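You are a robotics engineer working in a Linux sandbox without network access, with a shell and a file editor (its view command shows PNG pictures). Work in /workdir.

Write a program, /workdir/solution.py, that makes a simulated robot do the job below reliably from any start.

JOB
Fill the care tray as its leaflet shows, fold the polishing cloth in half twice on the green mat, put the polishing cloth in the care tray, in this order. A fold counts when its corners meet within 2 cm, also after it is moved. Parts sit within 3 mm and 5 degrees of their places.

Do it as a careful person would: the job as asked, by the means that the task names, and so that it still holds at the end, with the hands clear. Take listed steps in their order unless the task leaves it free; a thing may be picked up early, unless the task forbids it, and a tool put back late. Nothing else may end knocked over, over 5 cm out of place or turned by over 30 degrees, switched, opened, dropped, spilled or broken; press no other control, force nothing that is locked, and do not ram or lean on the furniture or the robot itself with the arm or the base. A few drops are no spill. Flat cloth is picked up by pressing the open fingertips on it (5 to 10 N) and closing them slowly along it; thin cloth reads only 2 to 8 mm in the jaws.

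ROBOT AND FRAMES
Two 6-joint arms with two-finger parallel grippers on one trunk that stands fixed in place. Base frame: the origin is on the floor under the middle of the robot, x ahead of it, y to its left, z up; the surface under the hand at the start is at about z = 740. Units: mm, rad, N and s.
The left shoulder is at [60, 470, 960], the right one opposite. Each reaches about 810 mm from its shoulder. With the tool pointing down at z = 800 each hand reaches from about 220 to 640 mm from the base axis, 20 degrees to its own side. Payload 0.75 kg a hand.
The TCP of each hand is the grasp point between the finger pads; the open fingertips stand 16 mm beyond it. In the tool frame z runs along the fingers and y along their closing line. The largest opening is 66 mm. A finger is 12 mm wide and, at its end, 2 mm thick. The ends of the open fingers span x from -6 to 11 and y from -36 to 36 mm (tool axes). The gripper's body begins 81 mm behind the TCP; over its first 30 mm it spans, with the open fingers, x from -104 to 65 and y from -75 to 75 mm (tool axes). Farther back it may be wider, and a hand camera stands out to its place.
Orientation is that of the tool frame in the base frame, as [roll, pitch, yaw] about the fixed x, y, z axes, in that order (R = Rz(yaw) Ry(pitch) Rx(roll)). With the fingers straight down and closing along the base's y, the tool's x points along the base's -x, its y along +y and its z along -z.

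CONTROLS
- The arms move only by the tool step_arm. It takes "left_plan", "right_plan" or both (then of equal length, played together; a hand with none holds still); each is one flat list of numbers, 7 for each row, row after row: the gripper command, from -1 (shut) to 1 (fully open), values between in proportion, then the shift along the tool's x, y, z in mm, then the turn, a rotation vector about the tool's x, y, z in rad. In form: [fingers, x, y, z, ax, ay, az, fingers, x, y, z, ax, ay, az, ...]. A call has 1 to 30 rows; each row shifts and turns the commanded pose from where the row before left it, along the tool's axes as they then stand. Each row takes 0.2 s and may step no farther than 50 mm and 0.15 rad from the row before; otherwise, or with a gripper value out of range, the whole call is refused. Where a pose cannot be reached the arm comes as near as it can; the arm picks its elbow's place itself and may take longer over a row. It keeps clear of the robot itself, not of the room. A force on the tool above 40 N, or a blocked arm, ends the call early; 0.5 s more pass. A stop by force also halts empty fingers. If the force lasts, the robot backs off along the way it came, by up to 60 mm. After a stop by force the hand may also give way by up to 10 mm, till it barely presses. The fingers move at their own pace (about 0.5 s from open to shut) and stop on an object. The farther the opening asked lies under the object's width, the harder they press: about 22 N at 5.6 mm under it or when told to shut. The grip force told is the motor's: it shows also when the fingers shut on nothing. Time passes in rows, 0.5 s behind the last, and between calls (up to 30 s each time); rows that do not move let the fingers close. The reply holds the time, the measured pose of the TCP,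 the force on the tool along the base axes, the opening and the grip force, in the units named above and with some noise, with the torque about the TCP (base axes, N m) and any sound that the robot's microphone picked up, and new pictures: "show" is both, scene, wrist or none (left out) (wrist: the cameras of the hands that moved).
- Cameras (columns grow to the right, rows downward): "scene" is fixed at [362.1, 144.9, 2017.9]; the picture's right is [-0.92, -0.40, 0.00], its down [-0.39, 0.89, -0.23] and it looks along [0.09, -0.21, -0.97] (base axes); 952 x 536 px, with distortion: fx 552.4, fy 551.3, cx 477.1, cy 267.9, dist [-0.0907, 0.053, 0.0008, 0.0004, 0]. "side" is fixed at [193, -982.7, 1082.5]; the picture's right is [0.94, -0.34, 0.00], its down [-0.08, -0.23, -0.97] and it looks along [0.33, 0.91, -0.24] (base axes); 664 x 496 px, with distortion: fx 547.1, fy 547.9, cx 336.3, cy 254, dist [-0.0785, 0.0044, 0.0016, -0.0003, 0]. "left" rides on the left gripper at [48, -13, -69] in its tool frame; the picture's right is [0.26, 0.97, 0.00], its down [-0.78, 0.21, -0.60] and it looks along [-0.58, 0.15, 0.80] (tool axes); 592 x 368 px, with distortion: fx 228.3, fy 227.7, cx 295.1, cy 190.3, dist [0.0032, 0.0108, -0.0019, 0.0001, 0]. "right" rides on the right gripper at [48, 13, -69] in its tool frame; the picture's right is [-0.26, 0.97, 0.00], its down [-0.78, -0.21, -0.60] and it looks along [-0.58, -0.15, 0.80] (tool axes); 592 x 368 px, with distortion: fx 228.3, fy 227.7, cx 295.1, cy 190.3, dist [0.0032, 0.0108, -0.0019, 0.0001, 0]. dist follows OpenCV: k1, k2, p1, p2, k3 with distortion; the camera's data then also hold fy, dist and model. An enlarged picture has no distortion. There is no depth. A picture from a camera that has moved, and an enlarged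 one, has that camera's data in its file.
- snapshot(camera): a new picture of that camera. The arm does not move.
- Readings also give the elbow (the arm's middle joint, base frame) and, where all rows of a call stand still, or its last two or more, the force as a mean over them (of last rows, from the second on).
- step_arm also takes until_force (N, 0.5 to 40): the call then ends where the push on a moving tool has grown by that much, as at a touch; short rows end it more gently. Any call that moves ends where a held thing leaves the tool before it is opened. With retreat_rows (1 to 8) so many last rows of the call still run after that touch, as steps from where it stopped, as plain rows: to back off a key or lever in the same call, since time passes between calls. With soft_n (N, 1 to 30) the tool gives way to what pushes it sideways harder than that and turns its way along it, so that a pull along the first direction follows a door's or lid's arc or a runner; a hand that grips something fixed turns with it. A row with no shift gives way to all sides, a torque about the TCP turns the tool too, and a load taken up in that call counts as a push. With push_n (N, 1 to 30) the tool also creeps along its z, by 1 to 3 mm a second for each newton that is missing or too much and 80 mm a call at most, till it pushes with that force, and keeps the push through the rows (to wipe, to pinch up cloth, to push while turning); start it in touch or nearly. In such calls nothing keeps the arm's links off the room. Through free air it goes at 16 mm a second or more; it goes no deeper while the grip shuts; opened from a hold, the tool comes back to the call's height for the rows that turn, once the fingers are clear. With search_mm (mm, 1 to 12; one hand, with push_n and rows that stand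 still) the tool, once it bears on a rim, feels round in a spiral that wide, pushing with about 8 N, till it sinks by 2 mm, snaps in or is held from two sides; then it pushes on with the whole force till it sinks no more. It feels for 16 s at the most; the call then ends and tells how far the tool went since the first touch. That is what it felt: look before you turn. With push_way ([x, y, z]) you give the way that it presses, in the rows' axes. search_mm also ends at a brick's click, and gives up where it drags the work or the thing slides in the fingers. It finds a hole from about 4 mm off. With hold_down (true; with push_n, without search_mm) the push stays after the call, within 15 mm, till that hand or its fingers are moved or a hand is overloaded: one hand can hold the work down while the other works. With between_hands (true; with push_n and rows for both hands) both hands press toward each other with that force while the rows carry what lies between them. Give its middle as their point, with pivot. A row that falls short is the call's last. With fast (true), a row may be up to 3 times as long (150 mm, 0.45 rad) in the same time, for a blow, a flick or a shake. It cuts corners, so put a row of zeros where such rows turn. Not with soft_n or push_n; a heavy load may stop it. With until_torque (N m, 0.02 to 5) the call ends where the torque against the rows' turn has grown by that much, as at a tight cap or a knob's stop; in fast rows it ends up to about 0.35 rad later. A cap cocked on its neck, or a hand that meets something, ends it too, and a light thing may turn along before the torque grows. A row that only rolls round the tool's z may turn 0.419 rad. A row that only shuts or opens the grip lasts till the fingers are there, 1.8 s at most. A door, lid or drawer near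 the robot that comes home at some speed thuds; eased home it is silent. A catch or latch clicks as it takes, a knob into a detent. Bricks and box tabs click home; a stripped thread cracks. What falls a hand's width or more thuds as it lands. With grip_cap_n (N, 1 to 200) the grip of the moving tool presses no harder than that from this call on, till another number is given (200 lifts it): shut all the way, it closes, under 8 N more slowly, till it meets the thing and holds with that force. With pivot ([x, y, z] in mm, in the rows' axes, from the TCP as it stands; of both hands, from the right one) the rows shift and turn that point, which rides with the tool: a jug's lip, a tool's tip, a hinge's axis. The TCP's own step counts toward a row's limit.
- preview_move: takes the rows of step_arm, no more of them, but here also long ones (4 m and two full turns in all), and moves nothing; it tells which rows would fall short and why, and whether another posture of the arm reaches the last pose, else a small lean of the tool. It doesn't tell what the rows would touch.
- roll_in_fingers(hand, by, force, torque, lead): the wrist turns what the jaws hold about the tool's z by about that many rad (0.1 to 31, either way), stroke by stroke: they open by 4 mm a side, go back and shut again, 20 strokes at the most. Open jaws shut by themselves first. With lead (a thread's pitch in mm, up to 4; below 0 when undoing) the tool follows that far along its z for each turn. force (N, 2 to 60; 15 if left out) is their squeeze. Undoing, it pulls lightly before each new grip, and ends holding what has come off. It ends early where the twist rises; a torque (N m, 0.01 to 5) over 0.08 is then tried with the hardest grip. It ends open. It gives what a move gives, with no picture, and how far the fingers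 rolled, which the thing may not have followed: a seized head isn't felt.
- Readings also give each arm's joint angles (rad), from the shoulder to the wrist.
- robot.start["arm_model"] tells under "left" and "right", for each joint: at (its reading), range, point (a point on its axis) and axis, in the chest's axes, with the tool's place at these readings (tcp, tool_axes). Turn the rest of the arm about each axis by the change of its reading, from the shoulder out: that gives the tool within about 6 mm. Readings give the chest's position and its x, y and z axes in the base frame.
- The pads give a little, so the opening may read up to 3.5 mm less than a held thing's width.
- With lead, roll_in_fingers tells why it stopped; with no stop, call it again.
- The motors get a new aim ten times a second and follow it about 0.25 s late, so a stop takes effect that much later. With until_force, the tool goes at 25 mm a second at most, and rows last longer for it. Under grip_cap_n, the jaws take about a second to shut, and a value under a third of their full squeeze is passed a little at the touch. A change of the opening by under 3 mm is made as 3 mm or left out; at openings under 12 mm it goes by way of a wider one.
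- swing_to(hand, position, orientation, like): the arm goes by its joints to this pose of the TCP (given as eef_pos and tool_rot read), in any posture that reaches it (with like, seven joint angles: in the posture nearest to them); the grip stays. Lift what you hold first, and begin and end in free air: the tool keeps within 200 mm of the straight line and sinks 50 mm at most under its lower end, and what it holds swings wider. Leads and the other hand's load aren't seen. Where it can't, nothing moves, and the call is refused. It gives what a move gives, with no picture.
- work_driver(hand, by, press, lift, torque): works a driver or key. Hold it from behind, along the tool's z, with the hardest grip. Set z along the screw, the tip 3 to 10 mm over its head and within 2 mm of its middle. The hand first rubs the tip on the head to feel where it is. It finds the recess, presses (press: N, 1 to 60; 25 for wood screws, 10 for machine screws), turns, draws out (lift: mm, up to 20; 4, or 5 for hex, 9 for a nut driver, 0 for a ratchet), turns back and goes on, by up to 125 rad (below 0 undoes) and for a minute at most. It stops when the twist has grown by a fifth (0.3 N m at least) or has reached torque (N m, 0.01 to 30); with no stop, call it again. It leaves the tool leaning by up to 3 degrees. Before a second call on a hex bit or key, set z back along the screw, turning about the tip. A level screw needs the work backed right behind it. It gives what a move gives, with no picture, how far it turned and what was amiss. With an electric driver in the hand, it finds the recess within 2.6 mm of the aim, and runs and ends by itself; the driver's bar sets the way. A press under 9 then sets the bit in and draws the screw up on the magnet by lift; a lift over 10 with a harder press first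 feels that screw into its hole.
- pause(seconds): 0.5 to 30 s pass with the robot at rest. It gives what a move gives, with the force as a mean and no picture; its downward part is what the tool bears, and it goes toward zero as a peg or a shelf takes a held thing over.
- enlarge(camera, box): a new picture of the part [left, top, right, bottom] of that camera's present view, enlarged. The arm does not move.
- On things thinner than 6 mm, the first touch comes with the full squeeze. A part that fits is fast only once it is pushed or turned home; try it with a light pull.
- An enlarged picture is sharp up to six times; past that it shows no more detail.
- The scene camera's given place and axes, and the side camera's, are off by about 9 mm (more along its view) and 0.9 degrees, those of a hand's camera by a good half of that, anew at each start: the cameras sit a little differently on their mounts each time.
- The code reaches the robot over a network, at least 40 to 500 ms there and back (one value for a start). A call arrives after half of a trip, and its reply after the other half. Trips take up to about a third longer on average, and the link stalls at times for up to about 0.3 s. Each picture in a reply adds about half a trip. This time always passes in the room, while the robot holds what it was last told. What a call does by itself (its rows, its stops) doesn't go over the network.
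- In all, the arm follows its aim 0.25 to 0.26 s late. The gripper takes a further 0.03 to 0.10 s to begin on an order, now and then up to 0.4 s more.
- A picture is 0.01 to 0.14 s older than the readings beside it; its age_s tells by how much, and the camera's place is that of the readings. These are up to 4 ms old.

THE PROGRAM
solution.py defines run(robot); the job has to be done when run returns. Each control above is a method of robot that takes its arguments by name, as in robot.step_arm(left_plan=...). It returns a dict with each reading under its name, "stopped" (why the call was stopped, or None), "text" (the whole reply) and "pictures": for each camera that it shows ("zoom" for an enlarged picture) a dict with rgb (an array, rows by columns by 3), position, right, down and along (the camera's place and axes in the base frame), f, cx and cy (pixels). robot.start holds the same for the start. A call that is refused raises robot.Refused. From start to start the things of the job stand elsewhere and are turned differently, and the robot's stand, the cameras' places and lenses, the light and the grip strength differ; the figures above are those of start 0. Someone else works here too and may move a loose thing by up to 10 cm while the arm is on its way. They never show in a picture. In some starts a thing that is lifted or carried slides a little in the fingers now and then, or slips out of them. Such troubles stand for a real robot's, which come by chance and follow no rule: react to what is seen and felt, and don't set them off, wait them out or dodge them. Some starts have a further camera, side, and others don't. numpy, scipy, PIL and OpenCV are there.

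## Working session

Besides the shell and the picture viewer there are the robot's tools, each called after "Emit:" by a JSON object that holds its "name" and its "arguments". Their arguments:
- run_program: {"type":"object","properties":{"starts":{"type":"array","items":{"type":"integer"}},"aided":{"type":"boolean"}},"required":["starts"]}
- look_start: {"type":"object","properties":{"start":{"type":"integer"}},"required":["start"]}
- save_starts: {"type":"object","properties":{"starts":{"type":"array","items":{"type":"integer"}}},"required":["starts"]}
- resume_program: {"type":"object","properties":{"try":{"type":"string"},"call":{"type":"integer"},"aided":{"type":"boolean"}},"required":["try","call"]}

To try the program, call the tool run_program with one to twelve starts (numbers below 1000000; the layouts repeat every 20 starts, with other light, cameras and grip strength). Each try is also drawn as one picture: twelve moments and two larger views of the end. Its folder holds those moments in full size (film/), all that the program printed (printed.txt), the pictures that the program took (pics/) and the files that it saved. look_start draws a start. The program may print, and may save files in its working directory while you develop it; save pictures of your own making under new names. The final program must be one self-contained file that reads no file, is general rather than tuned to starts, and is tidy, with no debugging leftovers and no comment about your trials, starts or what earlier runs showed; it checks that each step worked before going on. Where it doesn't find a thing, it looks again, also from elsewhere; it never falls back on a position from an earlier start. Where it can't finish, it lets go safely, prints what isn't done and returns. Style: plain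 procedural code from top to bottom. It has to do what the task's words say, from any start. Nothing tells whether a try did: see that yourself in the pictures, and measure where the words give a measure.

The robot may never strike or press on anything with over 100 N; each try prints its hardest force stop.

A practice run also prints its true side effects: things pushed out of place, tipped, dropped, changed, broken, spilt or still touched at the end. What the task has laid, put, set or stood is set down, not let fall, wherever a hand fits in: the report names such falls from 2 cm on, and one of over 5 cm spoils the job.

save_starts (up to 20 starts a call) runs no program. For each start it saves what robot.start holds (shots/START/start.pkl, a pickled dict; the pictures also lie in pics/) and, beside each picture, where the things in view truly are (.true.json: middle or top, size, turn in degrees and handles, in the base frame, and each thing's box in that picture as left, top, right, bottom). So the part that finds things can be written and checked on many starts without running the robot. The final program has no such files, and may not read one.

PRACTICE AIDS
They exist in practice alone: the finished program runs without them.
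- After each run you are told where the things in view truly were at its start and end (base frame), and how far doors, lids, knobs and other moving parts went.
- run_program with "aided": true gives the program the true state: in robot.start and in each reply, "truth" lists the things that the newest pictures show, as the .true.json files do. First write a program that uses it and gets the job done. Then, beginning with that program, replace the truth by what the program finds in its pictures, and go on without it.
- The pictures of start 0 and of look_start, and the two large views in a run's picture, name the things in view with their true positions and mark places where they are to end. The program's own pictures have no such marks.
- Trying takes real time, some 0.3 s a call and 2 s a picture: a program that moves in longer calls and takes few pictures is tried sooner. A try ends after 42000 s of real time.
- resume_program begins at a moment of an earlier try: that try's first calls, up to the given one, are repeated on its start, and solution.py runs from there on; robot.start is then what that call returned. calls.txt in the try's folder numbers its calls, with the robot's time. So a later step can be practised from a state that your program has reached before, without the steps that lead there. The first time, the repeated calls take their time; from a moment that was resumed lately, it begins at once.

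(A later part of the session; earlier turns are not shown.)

Emit:
{"name": "run_program", "arguments": {"starts": [2,3,4,5,6,7,9,10,11,12,16,17], "aided": true}}

```text
start 2: the program ran to its end; ended at 301 s after 149 calls; force stops 0; side effects: none; picture: runs/073_start2/film.png
truly, at the start (base frame, mm): polish tin middle [659.0, 257.0, 758.0], turned -84.0 degrees; oil bottle middle [431.0, 317.0, 784.0], turned -110.0 degrees; wax brush middle [576.0, 201.0, 781.0], turned 81.0 degrees; beech touch up pen middle [500.0, 220.0, 792.0], turned -90.0 degrees; white touch up pen middle [500.0, 300.0, 792.0], turned -90.0 degrees; beech filler stick middle [585.0, 294.0, 770.0], turned -67.0 degrees; white filler stick middle [360.0, 213.0, 770.0], turned 85.0 degrees; polishing cloth middle [479.0, -26.0, 745.0], its own corners [[321.0, 93.0, 743.0], [353.0, -183.0, 743.0], [636.0, -136.0, 743.0], [608.0, 118.0, 743.0]], 94% lying open; green mat top [470.0, -15.0, 742.0], turned -90.0 degrees; care tray top [526.0, -320.0, 744.0], turned -90.0 degrees; care tray middle [470.0, -320.0, 755.0], turned -90.0 degrees; small drawer box middle [570.0, 580.0, 762.0], turned -90.0 degrees
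truly, at the end (base frame, mm): polish tin middle [659.0, 257.0, 758.0], turned -84.0 degrees; oil bottle middle [431.0, 317.0, 784.0], turned -110.0 degrees; wax brush middle [576.0, 201.0, 781.0], turned 81.0 degrees; beech touch up pen middle [500.0, 220.0, 792.0], turned -90.0 degrees; white touch up pen middle [500.0, 300.0, 792.0], turned -90.0 degrees; beech filler stick middle [585.0, 294.0, 770.0], turned -67.0 degrees; white filler stick middle [360.0, 213.0, 770.0], turned 85.0 degrees; polishing cloth middle [380.0, -8.0, 746.0], its own corners [[436.0, 136.0, 743.0], [415.0, -144.0, 744.0], [432.0, -148.0, 743.0], [443.0, 136.0, 743.0]], 48% lying open; green mat top [470.0, -15.0, 742.0], turned -90.0 degrees; care tray top [526.0, -320.0, 744.0], turned -90.0 degrees; riser side middle [365.0, -630.0, 780.0], turned 90.0 degrees; riser divider middle [435.0, -630.0, 780.0], turned 90.0 degrees; riser side middle [505.0, -630.0, 780.0], turned 90.0 degrees; care tray middle [470.0, -320.0, 755.0], turned -90.0 degrees; small drawer box middle [570.0, 580.0, 762.0], turned -90.0 degrees
cpu 7.1

start 3: the program ran to its end; ended at 310 s after 148 calls; force stops 0; side effects: none; picture: runs/073_start3/film.png
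truly, at the start (base frame, mm): polish tin middle [368.0, 330.0, 758.0], turned -145.0 degrees; oil bottle middle [591.0, 291.0, 784.0], turned 178.0 degrees; wax brush middle [396.0, 414.0, 781.0], turned 82.0 degrees; beech touch up pen middle [500.0, 270.0, 792.0], turned -90.0 degrees; white touch up pen middle [500.0, 350.0, 792.0], turned -90.0 degrees; beech filler stick middle [425.0, 257.0, 770.0], turned -60.0 degrees; white filler stick middle [314.0, 255.0, 770.0], turned 44.0 degrees; polishing cloth middle [479.0, 44.0, 744.0], its own corners [[339.0, 185.0, 743.0], [331.0, -93.0, 743.0], [618.0, -87.0, 743.0], [627.0, 168.0, 743.0]], 94% lying open; green mat top [470.0, 35.0, 742.0], turned -90.0 degrees; care tray top [526.0, -270.0, 744.0], turned -90.0 degrees; care tray middle [470.0, -270.0, 755.0], turned -90.0 degrees
truly, at the end (base frame, mm): polish tin middle [368.0, 330.0, 758.0], turned -145.0 degrees; oil bottle middle [591.0, 291.0, 784.0], turned 178.0 degrees; wax brush middle [396.0, 414.0, 781.0], turned 82.0 degrees; beech touch up pen middle [500.0, 270.0, 792.0], turned -90.0 degrees; white touch up pen middle [500.0, 350.0, 792.0], turned -90.0 degrees; beech filler stick middle [425.0, 257.0, 770.0], turned -60.0 degrees; white filler stick middle [314.0, 255.0, 770.0], turned 44.0 degrees; polishing cloth middle [382.0, 49.0, 746.0], its own corners [[434.0, 191.0, 743.0], [407.0, -81.0, 743.0], [434.0, -90.0, 743.0], [441.0, 191.0, 743.0]], 45% lying open; green mat top [470.0, 35.0, 742.0], turned -90.0 degrees; care tray top [526.0, -270.0, 744.0], turned -90.0 degrees; riser side middle [365.0, -580.0, 780.0], turned 90.0 degrees; riser divider middle [435.0, -580.0, 780.0], turned 90.0 degrees; riser side middle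 [505.0, -580.0, 780.0], turned 90.0 degrees; small drawer box middle [570.0, 630.0, 762.0], turned -90.0 degrees; care tray middle [470.0, -270.0, 755.0], turned -90.0 degrees
cpu 7.2

start 4: the program ran to its end; ended at 163 s after 68 calls; force stops 1, the hardest at 63 N; side effects: ck oil is still touched; ck cloth is still touched; picture: runs/073_start4/film.png
truly, at the start (base frame, mm): polish tin middle [411.0, 281.0, 758.0], turned -16.0 degrees; oil bottle middle [305.0, 205.0, 784.0], turned 141.0 degrees; wax brush middle [626.0, 303.0, 781.0], turned -102.0 degrees; beech touch up pen middle [500.0, 220.0, 792.0], turned -90.0 degrees; white touch up pen middle [500.0, 300.0, 792.0], turned -90.0 degrees; beech filler stick middle [534.0, 290.0, 770.0], turned -53.0 degrees; white filler stick middle [345.0, 358.0, 770.0], turned 68.0 degrees; polishing cloth middle [478.0, -18.0, 744.0], its own corners [[334.0, 118.0, 743.0], [335.0, -160.0, 743.0], [622.0, -145.0, 743.0], [622.0, 111.0, 743.0]], 94% lying open; green mat top [470.0, -15.0, 742.0], turned -90.0 degrees; care tray top [526.0, -320.0, 744.0], turned -90.0 degrees; care tray middle [470.0, -320.0, 755.0], turned -90.0 degrees; small drawer box middle [570.0, 580.0, 762.0], turned -90.0 degrees
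truly, at the end (base frame, mm): polish tin middle [411.0, 281.0, 758.0], turned -16.0 degrees; oil bottle middle [294.0, 201.0, 786.0], turned 140.0 degrees; wax brush middle [626.0, 303.0, 781.0], turned -102.0 degrees; beech touch up pen middle [500.0, 220.0, 792.0], turned -90.0 degrees; white touch up pen middle [500.0, 300.0, 792.0], turned -90.0 degrees; beech filler stick middle [534.0, 290.0, 770.0], turned -53.0 degrees; white filler stick middle [345.0, 358.0, 770.0], turned 68.0 degrees; polishing cloth middle [389.0, -11.0, 748.0], its own corners [[453.0, 134.0, 743.0], [457.0, -152.0, 744.0], [456.0, -155.0, 745.0], [453.0, 134.0, 745.0]], 49% lying open; green mat top [470.0, -15.0, 742.0], turned -90.0 degrees; care tray top [526.0, -320.0, 744.0], turned -90.0 degrees; care tray middle [470.0, -320.0, 755.0], turned -90.0 degrees
Traceback (most recent call last):
  File "solution.py", line 1786, in run
    try: _run(lg)
         ~~~~^^^^
  File "solution.py", line 1738, in run
    fold_first(w); _save(w, 'fold1')
    ~~~~~~~~~~^^^
  File "solution.py", line 1644, in fold_first
    glide(w, {hand: ways[hand][6:7] for hand in HANDS})
    ~~~~~^^^^^^^^^^^^^^^^^^^^^^^^^^^^^^^^^^^^^^^^^^^^^^
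  File "solution.py", line 342, in glide
    return play(w, tracks, gaps, **options)
  File "solution.py", line 322, in play
    raise Setback(stopped)
<run_path>.Setback: stopped in row 2 (left hand): the force on the tool passed its limit at 63 N (the readings are from after the stop); the commanded pose is now the measured one
cpu 4.4

start 5: the program ran to its end; ended at 284 s after 150 calls; force stops 0; side effects: none; picture: runs/073_start5/film.png
truly, at the start (base frame, mm): polish tin middle [612.0, 318.0, 758.0], turned -7.0 degrees; oil bottle middle [294.0, 393.0, 784.0], turned -30.0 degrees; wax brush middle [376.0, 255.0, 781.0], turned -67.0 degrees; beech touch up pen middle [450.0, 220.0, 792.0], turned -90.0 degrees; white touch up pen middle [450.0, 300.0, 792.0], turned -90.0 degrees; beech filler stick middle [528.0, 281.0, 770.0], turned -44.0 degrees; white filler stick middle [427.0, 367.0, 770.0], turned -178.0 degrees; polishing cloth middle [425.0, -5.0, 744.0], its own corners [[283.0, 133.0, 743.0], [280.0, -144.0, 743.0], [566.0, -134.0, 743.0], [571.0, 122.0, 743.0]], 93% lying open; green mat top [420.0, -15.0, 742.0], turned -90.0 degrees; care tray top [476.0, -320.0, 744.0], turned -90.0 degrees; care tray middle [420.0, -320.0, 755.0], turned -90.0 degrees
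truly, at the end (base frame, mm): polish tin middle [612.0, 318.0, 758.0], turned -7.0 degrees; oil bottle middle [294.0, 393.0, 784.0], turned -30.0 degrees; wax brush middle [376.0, 255.0, 781.0], turned -67.0 degrees; beech touch up pen middle [450.0, 220.0, 792.0], turned -90.0 degrees; white touch up pen middle [450.0, 300.0, 792.0], turned -90.0 degrees; beech filler stick middle [528.0, 281.0, 770.0], turned -44.0 degrees; white filler stick middle [427.0, 367.0, 770.0], turned -178.0 degrees; polishing cloth middle [377.0, -5.0, 746.0], its own corners [[422.0, 136.0, 743.0], [429.0, -147.0, 743.0], [443.0, -143.0, 743.0], [432.0, 144.0, 743.0]], 48% lying open; green mat top [420.0, -15.0, 742.0], turned -90.0 degrees; care tray top [476.0, -320.0, 744.0], turned -90.0 degrees; riser side middle [315.0, -630.0, 780.0], turned 90.0 degrees; riser divider middle [385.0, -630.0, 780.0], turned 90.0 degrees; riser side middle [455.0, -630.0, 780.0], turned 90.0 degrees; small drawer box middle [520.0, 580.0, 762.0], turned -90.0 degrees; care tray middle [420.0, -320.0, 755.0], turned -90.0 degrees; riser back middle [615.0, -710.0, 780.0], turned -90.0 degrees
cpu 7.4

start 6: the program ran to its end; ended at 332 s after 152 calls; force stops 0; side effects: none; picture: runs/073_start6/film.png
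truly, at the start (base frame, mm): polish tin middle [363.0, 207.0, 758.0], turned -30.0 degrees; oil bottle middle [640.0, 254.0, 784.0], turned -147.0 degrees; wax brush middle [442.0, 289.0, 781.0], turned -5.0 degrees; beech touch up pen middle [500.0, 220.0, 792.0], turned -90.0 degrees; white touch up pen middle [500.0, 300.0, 792.0], turned -90.0 degrees; beech filler stick middle [389.0, 284.0, 770.0], turned 134.0 degrees; white filler stick middle [299.0, 235.0, 770.0], turned 4.0 degrees; polishing cloth middle [462.0, 0.0, 744.0], its own corners [[311.0, 129.0, 743.0], [326.0, -149.0, 743.0], [612.0, -120.0, 743.0], [600.0, 136.0, 743.0]], 94% lying open; green mat top [470.0, -15.0, 742.0], turned -90.0 degrees; care tray top [526.0, -320.0, 744.0], turned -90.0 degrees; care tray middle [470.0, -320.0, 755.0], turned -90.0 degrees; small drawer box middle [570.0, 580.0, 762.0], turned -90.0 degrees
truly, at the end (base frame, mm): polish tin middle [363.0, 207.0, 758.0], turned -30.0 degrees; oil bottle middle [640.0, 254.0, 784.0], turned -147.0 degrees; wax brush middle [442.0, 289.0, 781.0], turned -5.0 degrees; beech touch up pen middle [500.0, 220.0, 792.0], turned -90.0 degrees; white touch up pen middle [500.0, 300.0, 792.0], turned -90.0 degrees; beech filler stick middle [389.0, 284.0, 770.0], turned 134.0 degrees; white filler stick middle [299.0, 235.0, 770.0], turned 4.0 degrees; polishing cloth middle [378.0, 1.0, 745.0], its own corners [[441.0, 145.0, 743.0], [431.0, -141.0, 743.0], [429.0, -145.0, 744.0], [445.0, 142.0, 743.0]], 48% lying open; green mat top [470.0, -15.0, 742.0], turned -90.0 degrees; care tray top [526.0, -320.0, 744.0], turned -90.0 degrees; riser side middle [365.0, -630.0, 780.0], turned 90.0 degrees; riser divider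 middle [435.0, -630.0, 780.0], turned 90.0 degrees; riser side middle [505.0, -630.0, 780.0], turned 90.0 degrees; care tray middle [470.0, -320.0, 755.0], turned -90.0 degrees; small drawer box middle [570.0, 580.0, 762.0], turned -90.0 degrees
cpu 7.4

start 7: the program ran to its end; ended at 324 s after 148 calls; force stops 0; side effects: none; picture: runs/073_start7/film.png
truly, at the start (base frame, mm): polish tin middle [297.0, 352.0, 758.0], turned -122.0 degrees; oil bottle middle [494.0, 353.0, 784.0], turned -66.0 degrees; wax brush middle [673.0, 273.0, 781.0], turned -173.0 degrees; beech touch up pen middle [450.0, 270.0, 792.0], turned -90.0 degrees; white touch up pen middle [450.0, 350.0, 792.0], turned -90.0 degrees; beech filler stick middle [375.0, 408.0, 770.0], turned 78.0 degrees; white filler stick middle [295.0, 229.0, 770.0], turned 102.0 degrees; polishing cloth middle [425.0, 51.0, 744.0], its own corners [[266.0, 169.0, 743.0], [299.0, -106.0, 743.0], [582.0, -58.0, 743.0], [553.0, 196.0, 743.0]], 94% lying open; green mat top [420.0, 35.0, 742.0], turned -90.0 degrees; care tray top [476.0, -270.0, 744.0], turned -90.0 degrees; care tray middle [420.0, -270.0, 755.0], turned -90.0 degrees
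truly, at the end (base frame, mm): polish tin middle [297.0, 352.0, 758.0], turned -122.0 degrees; oil bottle middle [494.0, 353.0, 784.0], turned -66.0 degrees; wax brush middle [673.0, 273.0, 781.0], turned -173.0 degrees; beech touch up pen middle [450.0, 270.0, 792.0], turned -90.0 degrees; white touch up pen middle [450.0, 350.0, 792.0], turned -90.0 degrees; beech filler stick middle [375.0, 408.0, 770.0], turned 78.0 degrees; white filler stick middle [295.0, 229.0, 770.0], turned 102.0 degrees; polishing cloth middle [368.0, 52.0, 747.0], its own corners [[407.0, 191.0, 743.0], [396.0, -76.0, 744.0], [413.0, -84.0, 743.0], [416.0, 193.0, 743.0]], 43% lying open; green mat top [420.0, 35.0, 742.0], turned -90.0 degrees; care tray top [476.0, -270.0, 744.0], turned -90.0 degrees; riser side middle [315.0, -580.0, 780.0], turned 90.0 degrees; riser divider middle [385.0, -580.0, 780.0], turned 90.0 degrees; riser side middle [455.0, -580.0, 780.0], turned 90.0 degrees; small drawer box middle [520.0, 630.0, 762.0], turned -90.0 degrees; care tray middle [420.0, -270.0, 755.0], turned -90.0 degrees; riser back middle [615.0, -660.0, 780.0], turned -90.0 degrees
cpu 7.4

start 9: the program ran to its end; ended at 356 s after 160 calls; force stops 0; side effects: none; picture: runs/073_start9/film.png
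truly, at the start (base frame, mm): polish tin middle [462.0, 392.0, 758.0], turned 62.0 degrees; oil bottle middle [323.0, 239.0, 784.0], turned -144.0 degrees; wax brush middle [681.0, 169.0, 781.0], turned -97.0 degrees; beech touch up pen middle [500.0, 220.0, 792.0], turned -90.0 degrees; white touch up pen middle [500.0, 300.0, 792.0], turned -90.0 degrees; beech filler stick middle [340.0, 292.0, 770.0], turned 137.0 degrees; white filler stick middle [430.0, 268.0, 770.0], turned -160.0 degrees; polishing cloth middle [475.0, -32.0, 744.0], its own corners [[315.0, 85.0, 743.0], [351.0, -191.0, 743.0], [633.0, -140.0, 743.0], [602.0, 114.0, 743.0]], 94% lying open; green mat top [470.0, -15.0, 742.0], turned -90.0 degrees; care tray top [526.0, -320.0, 744.0], turned -90.0 degrees; care tray middle [470.0, -320.0, 755.0], turned -90.0 degrees; small drawer box middle [570.0, 580.0, 762.0], turned -90.0 degrees
truly, at the end (base frame, mm): polish tin middle [462.0, 392.0, 758.0], turned 62.0 degrees; oil bottle middle [323.0, 239.0, 784.0], turned -144.0 degrees; wax brush middle [681.0, 169.0, 781.0], turned -97.0 degrees; beech touch up pen middle [500.0, 220.0, 792.0], turned -90.0 degrees; white touch up pen middle [500.0, 300.0, 792.0], turned -90.0 degrees; beech filler stick middle [340.0, 292.0, 770.0], turned 137.0 degrees; white filler stick middle [430.0, 268.0, 770.0], turned -160.0 degrees; polishing cloth middle [383.0, 5.0, 745.0], its own corners [[442.0, 150.0, 743.0], [435.0, -137.0, 743.0], [430.0, -139.0, 744.0], [450.0, 147.0, 743.0]], 48% lying open; green mat top [470.0, -15.0, 742.0], turned -90.0 degrees; care tray top [526.0, -320.0, 744.0], turned -90.0 degrees; riser side middle [365.0, -630.0, 780.0], turned 90.0 degrees; riser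 divider middle [435.0, -630.0, 780.0], turned 90.0 degrees; riser side middle [505.0, -630.0, 780.0], turned 90.0 degrees; care tray middle [470.0, -320.0, 755.0], turned -90.0 degrees; small drawer box middle [570.0, 580.0, 762.0], turned -90.0 degrees
cpu 7.8

start 10: the program ran to its end; ended at 293 s after 153 calls; force stops 0; side effects: none; picture: runs/073_start10/film.png
truly, at the start (base frame, mm): polish tin middle [328.0, 380.0, 758.0], turned -175.0 degrees; oil bottle middle [584.0, 407.0, 784.0], turned 143.0 degrees; wax brush middle [694.0, 265.0, 781.0], turned 14.0 degrees; beech touch up pen middle [500.0, 270.0, 792.0], turned -90.0 degrees; white touch up pen middle [500.0, 350.0, 792.0], turned -90.0 degrees; beech filler stick middle [383.0, 291.0, 770.0], turned -90.0 degrees; white filler stick middle [324.0, 458.0, 770.0], turned 32.0 degrees; polishing cloth middle [482.0, 60.0, 744.0], its own corners [[338.0, 196.0, 743.0], [339.0, -82.0, 743.0], [625.0, -67.0, 743.0], [626.0, 188.0, 743.0]], 95% lying open; green mat top [470.0, 35.0, 742.0], turned -90.0 degrees; care tray top [526.0, -270.0, 744.0], turned -90.0 degrees; care tray middle [470.0, -270.0, 755.0], turned -90.0 degrees
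truly, at the end (base frame, mm): polish tin middle [328.0, 380.0, 758.0], turned -175.0 degrees; oil bottle middle [584.0, 407.0, 784.0], turned 143.0 degrees; wax brush middle [694.0, 265.0, 781.0], turned 14.0 degrees; beech touch up pen middle [500.0, 270.0, 792.0], turned -90.0 degrees; white touch up pen middle [500.0, 350.0, 792.0], turned -90.0 degrees; beech filler stick middle [383.0, 291.0, 770.0], turned -90.0 degrees; white filler stick middle [324.0, 458.0, 770.0], turned 32.0 degrees; polishing cloth middle [384.0, 51.0, 746.0], its own corners [[438.0, 193.0, 743.0], [435.0, -89.0, 743.0], [445.0, -90.0, 743.0], [445.0, 194.0, 743.0]], 46% lying open; green mat top [470.0, 35.0, 742.0], turned -90.0 degrees; care tray top [526.0, -270.0, 744.0], turned -90.0 degrees; riser side middle [365.0, -580.0, 780.0], turned 90.0 degrees; riser divider middle [435.0, -580.0, 780.0], turned 90.0 degrees; riser side middle [505.0, -580.0, 780.0], turned 90.0 degrees; small drawer box middle [570.0, 630.0, 762.0], turned -90.0 degrees; care tray middle [470.0, -270.0, 755.0], turned -90.0 degrees
cpu 7.1

start 11: the program ran to its end; ended at 290 s after 155 calls; force stops 1, the hardest at 42 N; side effects: none; picture: runs/073_start11/film.png
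truly, at the start (base frame, mm): polish tin middle [316.0, 386.0, 758.0], turned 70.0 degrees; oil bottle middle [511.0, 368.0, 784.0], turned 174.0 degrees; wax brush middle [648.0, 268.0, 781.0], turned -154.0 degrees; beech touch up pen middle [500.0, 220.0, 792.0], turned -90.0 degrees; white touch up pen middle [500.0, 300.0, 792.0], turned -90.0 degrees; beech filler stick middle [367.0, 216.0, 770.0], turned 123.0 degrees; white filler stick middle [295.0, 227.0, 770.0], turned -24.0 degrees; polishing cloth middle [469.0, -30.0, 744.0], its own corners [[320.0, 100.0, 743.0], [332.0, -177.0, 743.0], [617.0, -151.0, 743.0], [608.0, 104.0, 743.0]], 94% lying open; green mat top [470.0, -15.0, 742.0], turned -90.0 degrees; care tray top [526.0, -320.0, 744.0], turned -90.0 degrees; care tray middle [470.0, -320.0, 755.0], turned -90.0 degrees; small drawer box middle [570.0, 580.0, 762.0], turned -90.0 degrees
truly, at the end (base frame, mm): polish tin middle [316.0, 386.0, 758.0], turned 70.0 degrees; oil bottle middle [511.0, 368.0, 784.0], turned 174.0 degrees; wax brush middle [648.0, 268.0, 781.0], turned -154.0 degrees; beech touch up pen middle [500.0, 220.0, 792.0], turned -90.0 degrees; white touch up pen middle [500.0, 300.0, 792.0], turned -90.0 degrees; beech filler stick middle [367.0, 216.0, 770.0], turned 123.0 degrees; white filler stick middle [295.0, 227.0, 770.0], turned -24.0 degrees; polishing cloth middle [381.0, 2.0, 746.0], its own corners [[416.0, 144.0, 743.0], [438.0, -135.0, 743.0], [449.0, -139.0, 743.0], [446.0, 146.0, 743.0]], 48% lying open; green mat top [470.0, -15.0, 742.0], turned -90.0 degrees; care tray top [526.0, -320.0, 744.0], turned -90.0 degrees; riser side middle [365.0, -630.0, 780.0], turned 90.0 degrees; riser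 divider middle [435.0, -630.0, 780.0], turned 90.0 degrees; riser side middle [505.0, -630.0, 780.0], turned 90.0 degrees; care tray middle [470.0, -320.0, 755.0], turned -90.0 degrees; small drawer box middle [570.0, 580.0, 762.0], turned -90.0 degrees
cpu 7.1

start 12: the program ran to its end; ended at 140 s after 63 calls; force stops 0; side effects: ck cloth is still touched; picture: runs/073_start12/film.png
truly, at the start (base frame, mm): polish tin middle [421.0, 244.0, 758.0], turned 155.0 degrees; oil bottle middle [331.0, 229.0, 784.0], turned -67.0 degrees; wax brush middle [479.0, 377.0, 781.0], turned -111.0 degrees; beech touch up pen middle [500.0, 220.0, 792.0], turned -90.0 degrees; white touch up pen middle [500.0, 300.0, 792.0], turned -90.0 degrees; beech filler stick middle [665.0, 277.0, 770.0], turned -81.0 degrees; white filler stick middle [698.0, 192.0, 770.0], turned -148.0 degrees; polishing cloth middle [475.0, -19.0, 744.0], its own corners [[323.0, 108.0, 743.0], [340.0, -169.0, 743.0], [626.0, -137.0, 743.0], [611.0, 118.0, 743.0]], 94% lying open; green mat top [470.0, -15.0, 742.0], turned -90.0 degrees; care tray top [526.0, -320.0, 744.0], turned -90.0 degrees; care tray middle [470.0, -320.0, 755.0], turned -90.0 degrees; small drawer box middle [570.0, 580.0, 762.0], turned -90.0 degrees
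truly, at the end (base frame, mm): polish tin middle [421.0, 244.0, 758.0], turned 155.0 degrees; oil bottle middle [331.0, 229.0, 784.0], turned -67.0 degrees; wax brush middle [479.0, 377.0, 781.0], turned -111.0 degrees; beech touch up pen middle [500.0, 220.0, 792.0], turned -90.0 degrees; white touch up pen middle [500.0, 300.0, 792.0], turned -90.0 degrees; beech filler stick middle [665.0, 277.0, 770.0], turned -81.0 degrees; white filler stick middle [698.0, 192.0, 770.0], turned -148.0 degrees; polishing cloth middle [469.0, 4.0, 839.0], its own corners [[450.0, 149.0, 777.0], [465.0, -138.0, 769.0], [491.0, -133.0, 770.0], [465.0, 145.0, 777.0]], 8% lying open; green mat top [470.0, -15.0, 742.0], turned -90.0 degrees; care tray top [526.0, -320.0, 744.0], turned -90.0 degrees; care tray middle [470.0, -320.0, 755.0], turned -90.0 degrees; care kit leaflet middle [817.0, -108.0, 873.0], turned -83.0 degrees
Traceback (most recent call last):
  File "solution.py", line 1786, in run
    try: _run(lg)
         ~~~~^^^^
  File "solution.py", line 1738, in run
    fold_first(w); _save(w, 'fold1')
    ~~~~~~~~~~^^^
  File "solution.py", line 1640, in fold_first
    glide(w, {hand: [shifted(true_pose(w, hand), UP * 90), ways[hand][1]] for hand in HANDS}, 15)
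    ~~~~~^^^^^^^^^^^^^^^^^^^^^^^^^^^^^^^^^^^^^^^^^^^^^^^^^^^^^^^^^^^^^^^^^^^^^^^^^^^^^^^^^^^^^^^^
  File "solution.py", line 342, in glide
    return play(w, tracks, gaps, **options)
  File "solution.py", line 318, in play
    check_grip(w, hand)
    ~~~~~~~~~~^^^^^^^^^
  File "solution.py", line 296, in check_grip
    raise Setback(f"the {name or 'cloth'} slipped out of the {hand} hand")
<run_path>.Setback: the cloth slipped out of the left hand
cpu 4.4

start 16: the program ran to its end; ended at 286 s after 151 calls; force stops 0; side effects: none; picture: runs/073_start16/film.png
truly, at the start (base frame, mm): polish tin middle [367.0, 373.0, 758.0], turned 59.0 degrees; oil bottle middle [636.0, 326.0, 784.0], turned 17.0 degrees; wax brush middle [593.0, 218.0, 781.0], turned -108.0 degrees; beech touch up pen middle [500.0, 220.0, 792.0], turned -90.0 degrees; white touch up pen middle [500.0, 300.0, 792.0], turned -90.0 degrees; beech filler stick middle [320.0, 290.0, 770.0], turned 153.0 degrees; white filler stick middle [435.0, 240.0, 770.0], turned 122.0 degrees; polishing cloth middle [474.0, -17.0, 744.0], its own corners [[310.0, 94.0, 743.0], [356.0, -180.0, 743.0], [636.0, -119.0, 743.0], [595.0, 134.0, 743.0]], 94% lying open; green mat top [470.0, -15.0, 742.0], turned -90.0 degrees; care tray top [526.0, -320.0, 744.0], turned -90.0 degrees; care tray middle [470.0, -320.0, 755.0], turned -90.0 degrees
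truly, at the end (base frame, mm): polish tin middle [367.0, 373.0, 758.0], turned 59.0 degrees; oil bottle middle [636.0, 326.0, 784.0], turned 17.0 degrees; wax brush middle [593.0, 218.0, 781.0], turned -108.0 degrees; beech touch up pen middle [500.0, 220.0, 792.0], turned -90.0 degrees; white touch up pen middle [500.0, 300.0, 792.0], turned -90.0 degrees; beech filler stick middle [320.0, 290.0, 770.0], turned 153.0 degrees; white filler stick middle [435.0, 240.0, 770.0], turned 122.0 degrees; polishing cloth middle [383.0, -2.0, 745.0], its own corners [[439.0, 139.0, 743.0], [432.0, -146.0, 743.0], [442.0, -147.0, 743.0], [449.0, 141.0, 743.0]], 49% lying open; green mat top [470.0, -15.0, 742.0], turned -90.0 degrees; care tray top [526.0, -320.0, 744.0], turned -90.0 degrees; riser side middle [365.0, -630.0, 780.0], turned 90.0 degrees; riser divider middle [435.0, -630.0, 780.0], turned 90.0 degrees; riser side middle [505.0, -630.0, 780.0], turned 90.0 degrees; small drawer box middle [570.0, 580.0, 762.0], turned -90.0 degrees; care tray middle [470.0, -320.0, 755.0], turned -90.0 degrees
cpu 7.0

start 17: the program ran to its end; ended at 314 s after 150 calls; force stops 0; side effects: none; picture: runs/073_start17/film.png
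truly, at the start (base frame, mm): polish tin middle [586.0, 193.0, 758.0], turned 14.0 degrees; oil bottle middle [493.0, 372.0, 784.0], turned 22.0 degrees; wax brush middle [314.0, 228.0, 781.0], turned 89.0 degrees; beech touch up pen middle [500.0, 220.0, 792.0], turned -90.0 degrees; white touch up pen middle [500.0, 300.0, 792.0], turned -90.0 degrees; beech filler stick middle [328.0, 274.0, 770.0], turned 31.0 degrees; white filler stick middle [617.0, 317.0, 770.0], turned -164.0 degrees; polishing cloth middle [460.0, -15.0, 744.0], its own corners [[307.0, 110.0, 743.0], [327.0, -166.0, 743.0], [612.0, -132.0, 743.0], [595.0, 123.0, 743.0]], 94% lying open; green mat top [470.0, -15.0, 742.0], turned -90.0 degrees; care tray top [526.0, -320.0, 744.0], turned -90.0 degrees; care tray middle [470.0, -320.0, 755.0], turned -90.0 degrees
truly, at the end (base frame, mm): polish tin middle [586.0, 193.0, 758.0], turned 14.0 degrees; oil bottle middle [493.0, 372.0, 784.0], turned 22.0 degrees; wax brush middle [314.0, 228.0, 781.0], turned 89.0 degrees; beech touch up pen middle [500.0, 220.0, 792.0], turned -90.0 degrees; white touch up pen middle [500.0, 300.0, 792.0], turned -90.0 degrees; beech filler stick middle [328.0, 274.0, 770.0], turned 31.0 degrees; white filler stick middle [617.0, 317.0, 770.0], turned -164.0 degrees; polishing cloth middle [380.0, 9.0, 745.0], its own corners [[437.0, 153.0, 743.0], [428.0, -131.0, 743.0], [441.0, -134.0, 744.0], [443.0, 153.0, 743.0]], 48% lying open; green mat top [470.0, -15.0, 742.0], turned -90.0 degrees; care tray top [526.0, -320.0, 744.0], turned -90.0 degrees; riser side middle [365.0, -630.0, 780.0], turned 90.0 degrees; riser divider middle [435.0, -630.0, 780.0], turned 90.0 degrees; riser side middle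 [505.0, -630.0, 780.0], turned 90.0 degrees; care tray middle [470.0, -320.0, 755.0], turned -90.0 degrees; small drawer box middle [570.0, 580.0, 762.0], turned -90.0 degrees
cpu 7.3
```

```bash
cd /workdir; grep -h -H "^RES" runs/073_start*/notes.txt | sed 's/runs.073_start//; s/.notes.txt:RES//; s/, /,/g' | sort -k3,3 -k4,4 -s | cut -c1-150; cat runs/073_start12/notes.txt | tail -8
```

```text
10 left 0 (-0.1,9.0,2) gap 4.6 lifted [[2,-13],[2,-14],[0,0],[0,0]] back [[0,-7],[-1,-7],[0,0],[0,0]]
11 right 0 (-0.1,9.0,2) gap 4.2 lifted [[6,-13],[3,-9],[0,0],[-1,0]] back [[1,-10],[-2,-4],[0,0],[-1,0]]
16 left 0 (-0.1,9.0,2) gap 3.4 lifted [[8,-31],[2,-25],[0,0],[-4,0]] back [[1,-20],[-4,-8],[0,0],[-4,0]]
17 right 0 (-0.1,9.0,2) gap 8.4 lifted [[6,-32],[6,-23],[0,0],[-1,1]] back [[2,-25],[1,-15],[0,0],[-1,1]]
2 left 0 (-0.1,9.0,2) gap 4.6 lifted [[2,-20],[3,-19],[0,0],[-1,0]] back [[0,-13],[0,-11],[0,0],[-1,0]]
3 right 0 (-0.1,9.0,2) gap 2.5 lifted [[5,-25],[1,-18],[0,1],[-2,2]] back [[4,-19],[0,-12],[0,1],[-2,2]]
5 right 0 (-0.1,9.0,2) gap 3.1 lifted [[5,-15],[-7,-19],[0,2],[-7,8]] back [[1,-8],[-9,-11],[0,2],[-7,8]]
6 left 0 (-0.1,9.0,2) gap 6.6 lifted [[4,-17],[3,-17],[0,0],[0,0]] back [[1,-13],[0,-12],[0,0],[0,0]]
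7 right 0 (-0.1,9.0,2) gap 2.5 lifted [[10,-30],[3,-20],[0,1],[-1,1]] back [[7,-27],[1,-14],[0,1],[-1,1]]
9 right 0 (-0.1,9.0,2) gap 3.1 lifted [[4,-30],[4,-38],[-1,1],[-4,2]] back [[-2,-19],[-4,-22],[-1,1],[-4,2]]
10 right 0 (-0.4,13.0,2) gap 4.1 lifted [[-1,-12],[-2,-8],[-2,2],[-5,4]] back [[-5,-8],[-5,-4],[-2,2],[-5,4]]
11 left 0 (-0.4,13.0,2) gap 4.6 lifted [[8,-14],[-3,-13],[-1,1],[-1,1]] back [[5,-12],[-3,-7],[-1,1],[-1,1]]
16 right 0 (-0.4,13.0,2) gap 3.7 lifted [[4,-22],[-4,-19],[-3,3],[-9,5]] back [[-3,-10],[-11,-8],[-3,4],[-9,5]]
17 left 0 (-0.4,13.0,2) gap 5.0 lifted [[-4,-10],[-4,-11],[-3,0],[-3,-1]] back [[-5,-7],[-5,-6],[-3,0],[-3,-1]]
2 right 0 (-0.4,13.0,2) gap 3.8 lifted [[8,-35],[10,-24],[-2,3],[-5,4]] back [[7,-36],[0,-15],[-2,3],[-5,4]]
3 left 0 (-0.4,13.0,2) gap 4.8 lifted [[4,-20],[5,-19],[0,0],[0,0]] back [[1,-14],[1,-13],[0,0],[0,0]]
5 left 0 (-0.4,13.0,2) gap 2.4 lifted [[1,-12],[-9,-15],[-1,-1],[-11,3]] back [[1,-10],[-12,-6],[0,-1],[-11,3]]
6 right 0 (-0.4,13.0,2) gap 2.9 lifted [[3,-35],[0,-28],[-3,4],[-6,5]] back [[-1,-23],[-7,-15],[-3,4],[-7,5]]
7 left 0 (-0.4,13.0,2) gap 4.8 lifted [[2,-14],[4,-16],[0,0],[0,0]] back [[0,-11],[1,-10],[0,0],[0,0]]
9 left 0 (-0.4,13.0,2) gap 3.9 lifted [[10,-21],[7,-21],[0,0],[0,0]] back [[0,-10],[1,-6],[0,0],[0,0]]
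10 left 1 (-0.1,9.0,2) gap 3.0 lifted [[6,-14],[5,-14],[0,0],[-1,0]] back [[3,-7],[1,-4],[0,0],[-1,0]]
11 right 1 (-0.1,9.0,2) gap 3.0 lifted [[5,-10],[2,-13],[0,0],[-4,3]] back [[3,-5],[-2,-4],[0,0],[-4,3]]
16 left 1 (-0.1,9.0,2) gap 3.4 lifted [[2,-12],[-2,-20],[-4,0],[-9,2]] back [[-5,1],[-9,-2],[-4,-1],[-9,2]]
17 right 1 (-0.1,9.0,2) gap 2.9 lifted [[5,-5],[3,-8],[0,0],[0,0]] back [[1,3],[-3,4],[0,0],[0,0]]
2 left 1 (-0.1,9.0,2) gap 3.2 lifted [[6,-14],[4,-14],[0,0],[0,0]] back [[1,-6],[-1,-3],[0,0],[0,0]]
3 right 1 (-0.1,9.0,2) gap 3.0 lifted [[12,-26],[5,-15],[0,0],[0,0]] back [[11,-25],[3,-6],[0,0],[0,0]]
5 right 1 (-0.1,9.0,2) gap 2.5 lifted [[4,-16],[1,-4],[0,0],[-1,0]] back [[0,-5],[0,4],[0,0],[-1,0]]
6 left 1 (-0.1,9.0,2) gap 3.0 lifted [[4,-10],[3,-13],[0,0],[-1,0]] back [[1,-3],[-1,-2],[0,0],[-1,0]]
7 right 1 (-0.1,9.0,2) gap 2.5 lifted [[18,-14],[12,-22],[0,0],[0,1]] back [[10,-19],[5,-16],[0,0],[0,1]]
9 right 1 (-0.1,9.0,2) gap 3.1 lifted [[5,-11],[6,-14],[0,0],[0,0]] back [[0,1],[0,-1],[0,0],[0,0]]
10 right 1 (-0.4,13.0,2) gap 3.0 lifted [[9,-17],[8,-13],[0,0],[1,0]] back [[6,-9],[3,-2],[0,0],[1,0]]
11 left 1 (-0.4,13.0,2) gap 3.9 lifted [[11,-6],[-2,-13],[0,-1],[-8,4]] back [[0,1],[-6,0],[0,-1],[-8,4]]
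16 right 1 (-0.4,13.0,2) gap 3.1 lifted [[6,-18],[5,-18],[-1,0],[-3,0]] back [[1,-9],[-2,-6],[-1,0],[-3,0]]
17 left 1 (-0.4,13.0,2) gap 3.1 lifted [[6,-18],[5,-20],[-3,-1],[-3,0]] back [[0,-7],[-1,-1],[-3,-1],[-3,0]]
2 right 1 (-0.4,13.0,2) gap 8.2 lifted [[-2,2],[1,-4],[-1,1],[0,1]] back [[-2,2],[-1,-3],[-1,1],[0,1]]
3 left 1 (-0.4,13.0,2) gap 3.0 lifted [[6,-10],[6,-13],[0,0],[0,0]] back [[1,-4],[-1,0],[0,0],[0,0]]
5 left 1 (-0.4,13.0,2) gap 5.7 lifted [[7,-19],[10,-28],[-1,-2],[-5,1]] back [[1,-17],[-1,-20],[-1,-2],[-5,1]]
6 right 1 (-0.4,13.0,2) gap 2.6 lifted [[4,-8],[7,-18],[0,0],[0,0]] back [[-2,6],[0,-3],[0,0],[0,0]]
7 left 1 (-0.4,13.0,2) gap 3.1 lifted [[15,-28],[12,-26],[0,0],[0,0]] back [[7,-21],[4,-14],[0,0],[0,0]]
9 left 1 (-0.4,13.0,2) gap 2.7 lifted [[4,-10],[4,-15],[0,0],[-1,0]] back [[0,-2],[-1,1],[0,0],[-1,0]]
   cloth [[-149, 121], [-131, -154], [155, -122], [140, 134]] area 777
   plan [ 0 10  0] 33.0 [8, 8]
   plan [ 0 20  0] 27.0 [8, 8]
   plan [0 0 0] 33.0 [8, 8]
   plan [  0 -10   0] 39.0 [8, 16]
   shut 7.9 12
   !! 61 stopped in row 11 (right hand): the held thing left the tool; the commanded pose is now the measured one
   shut 2.2 23
```

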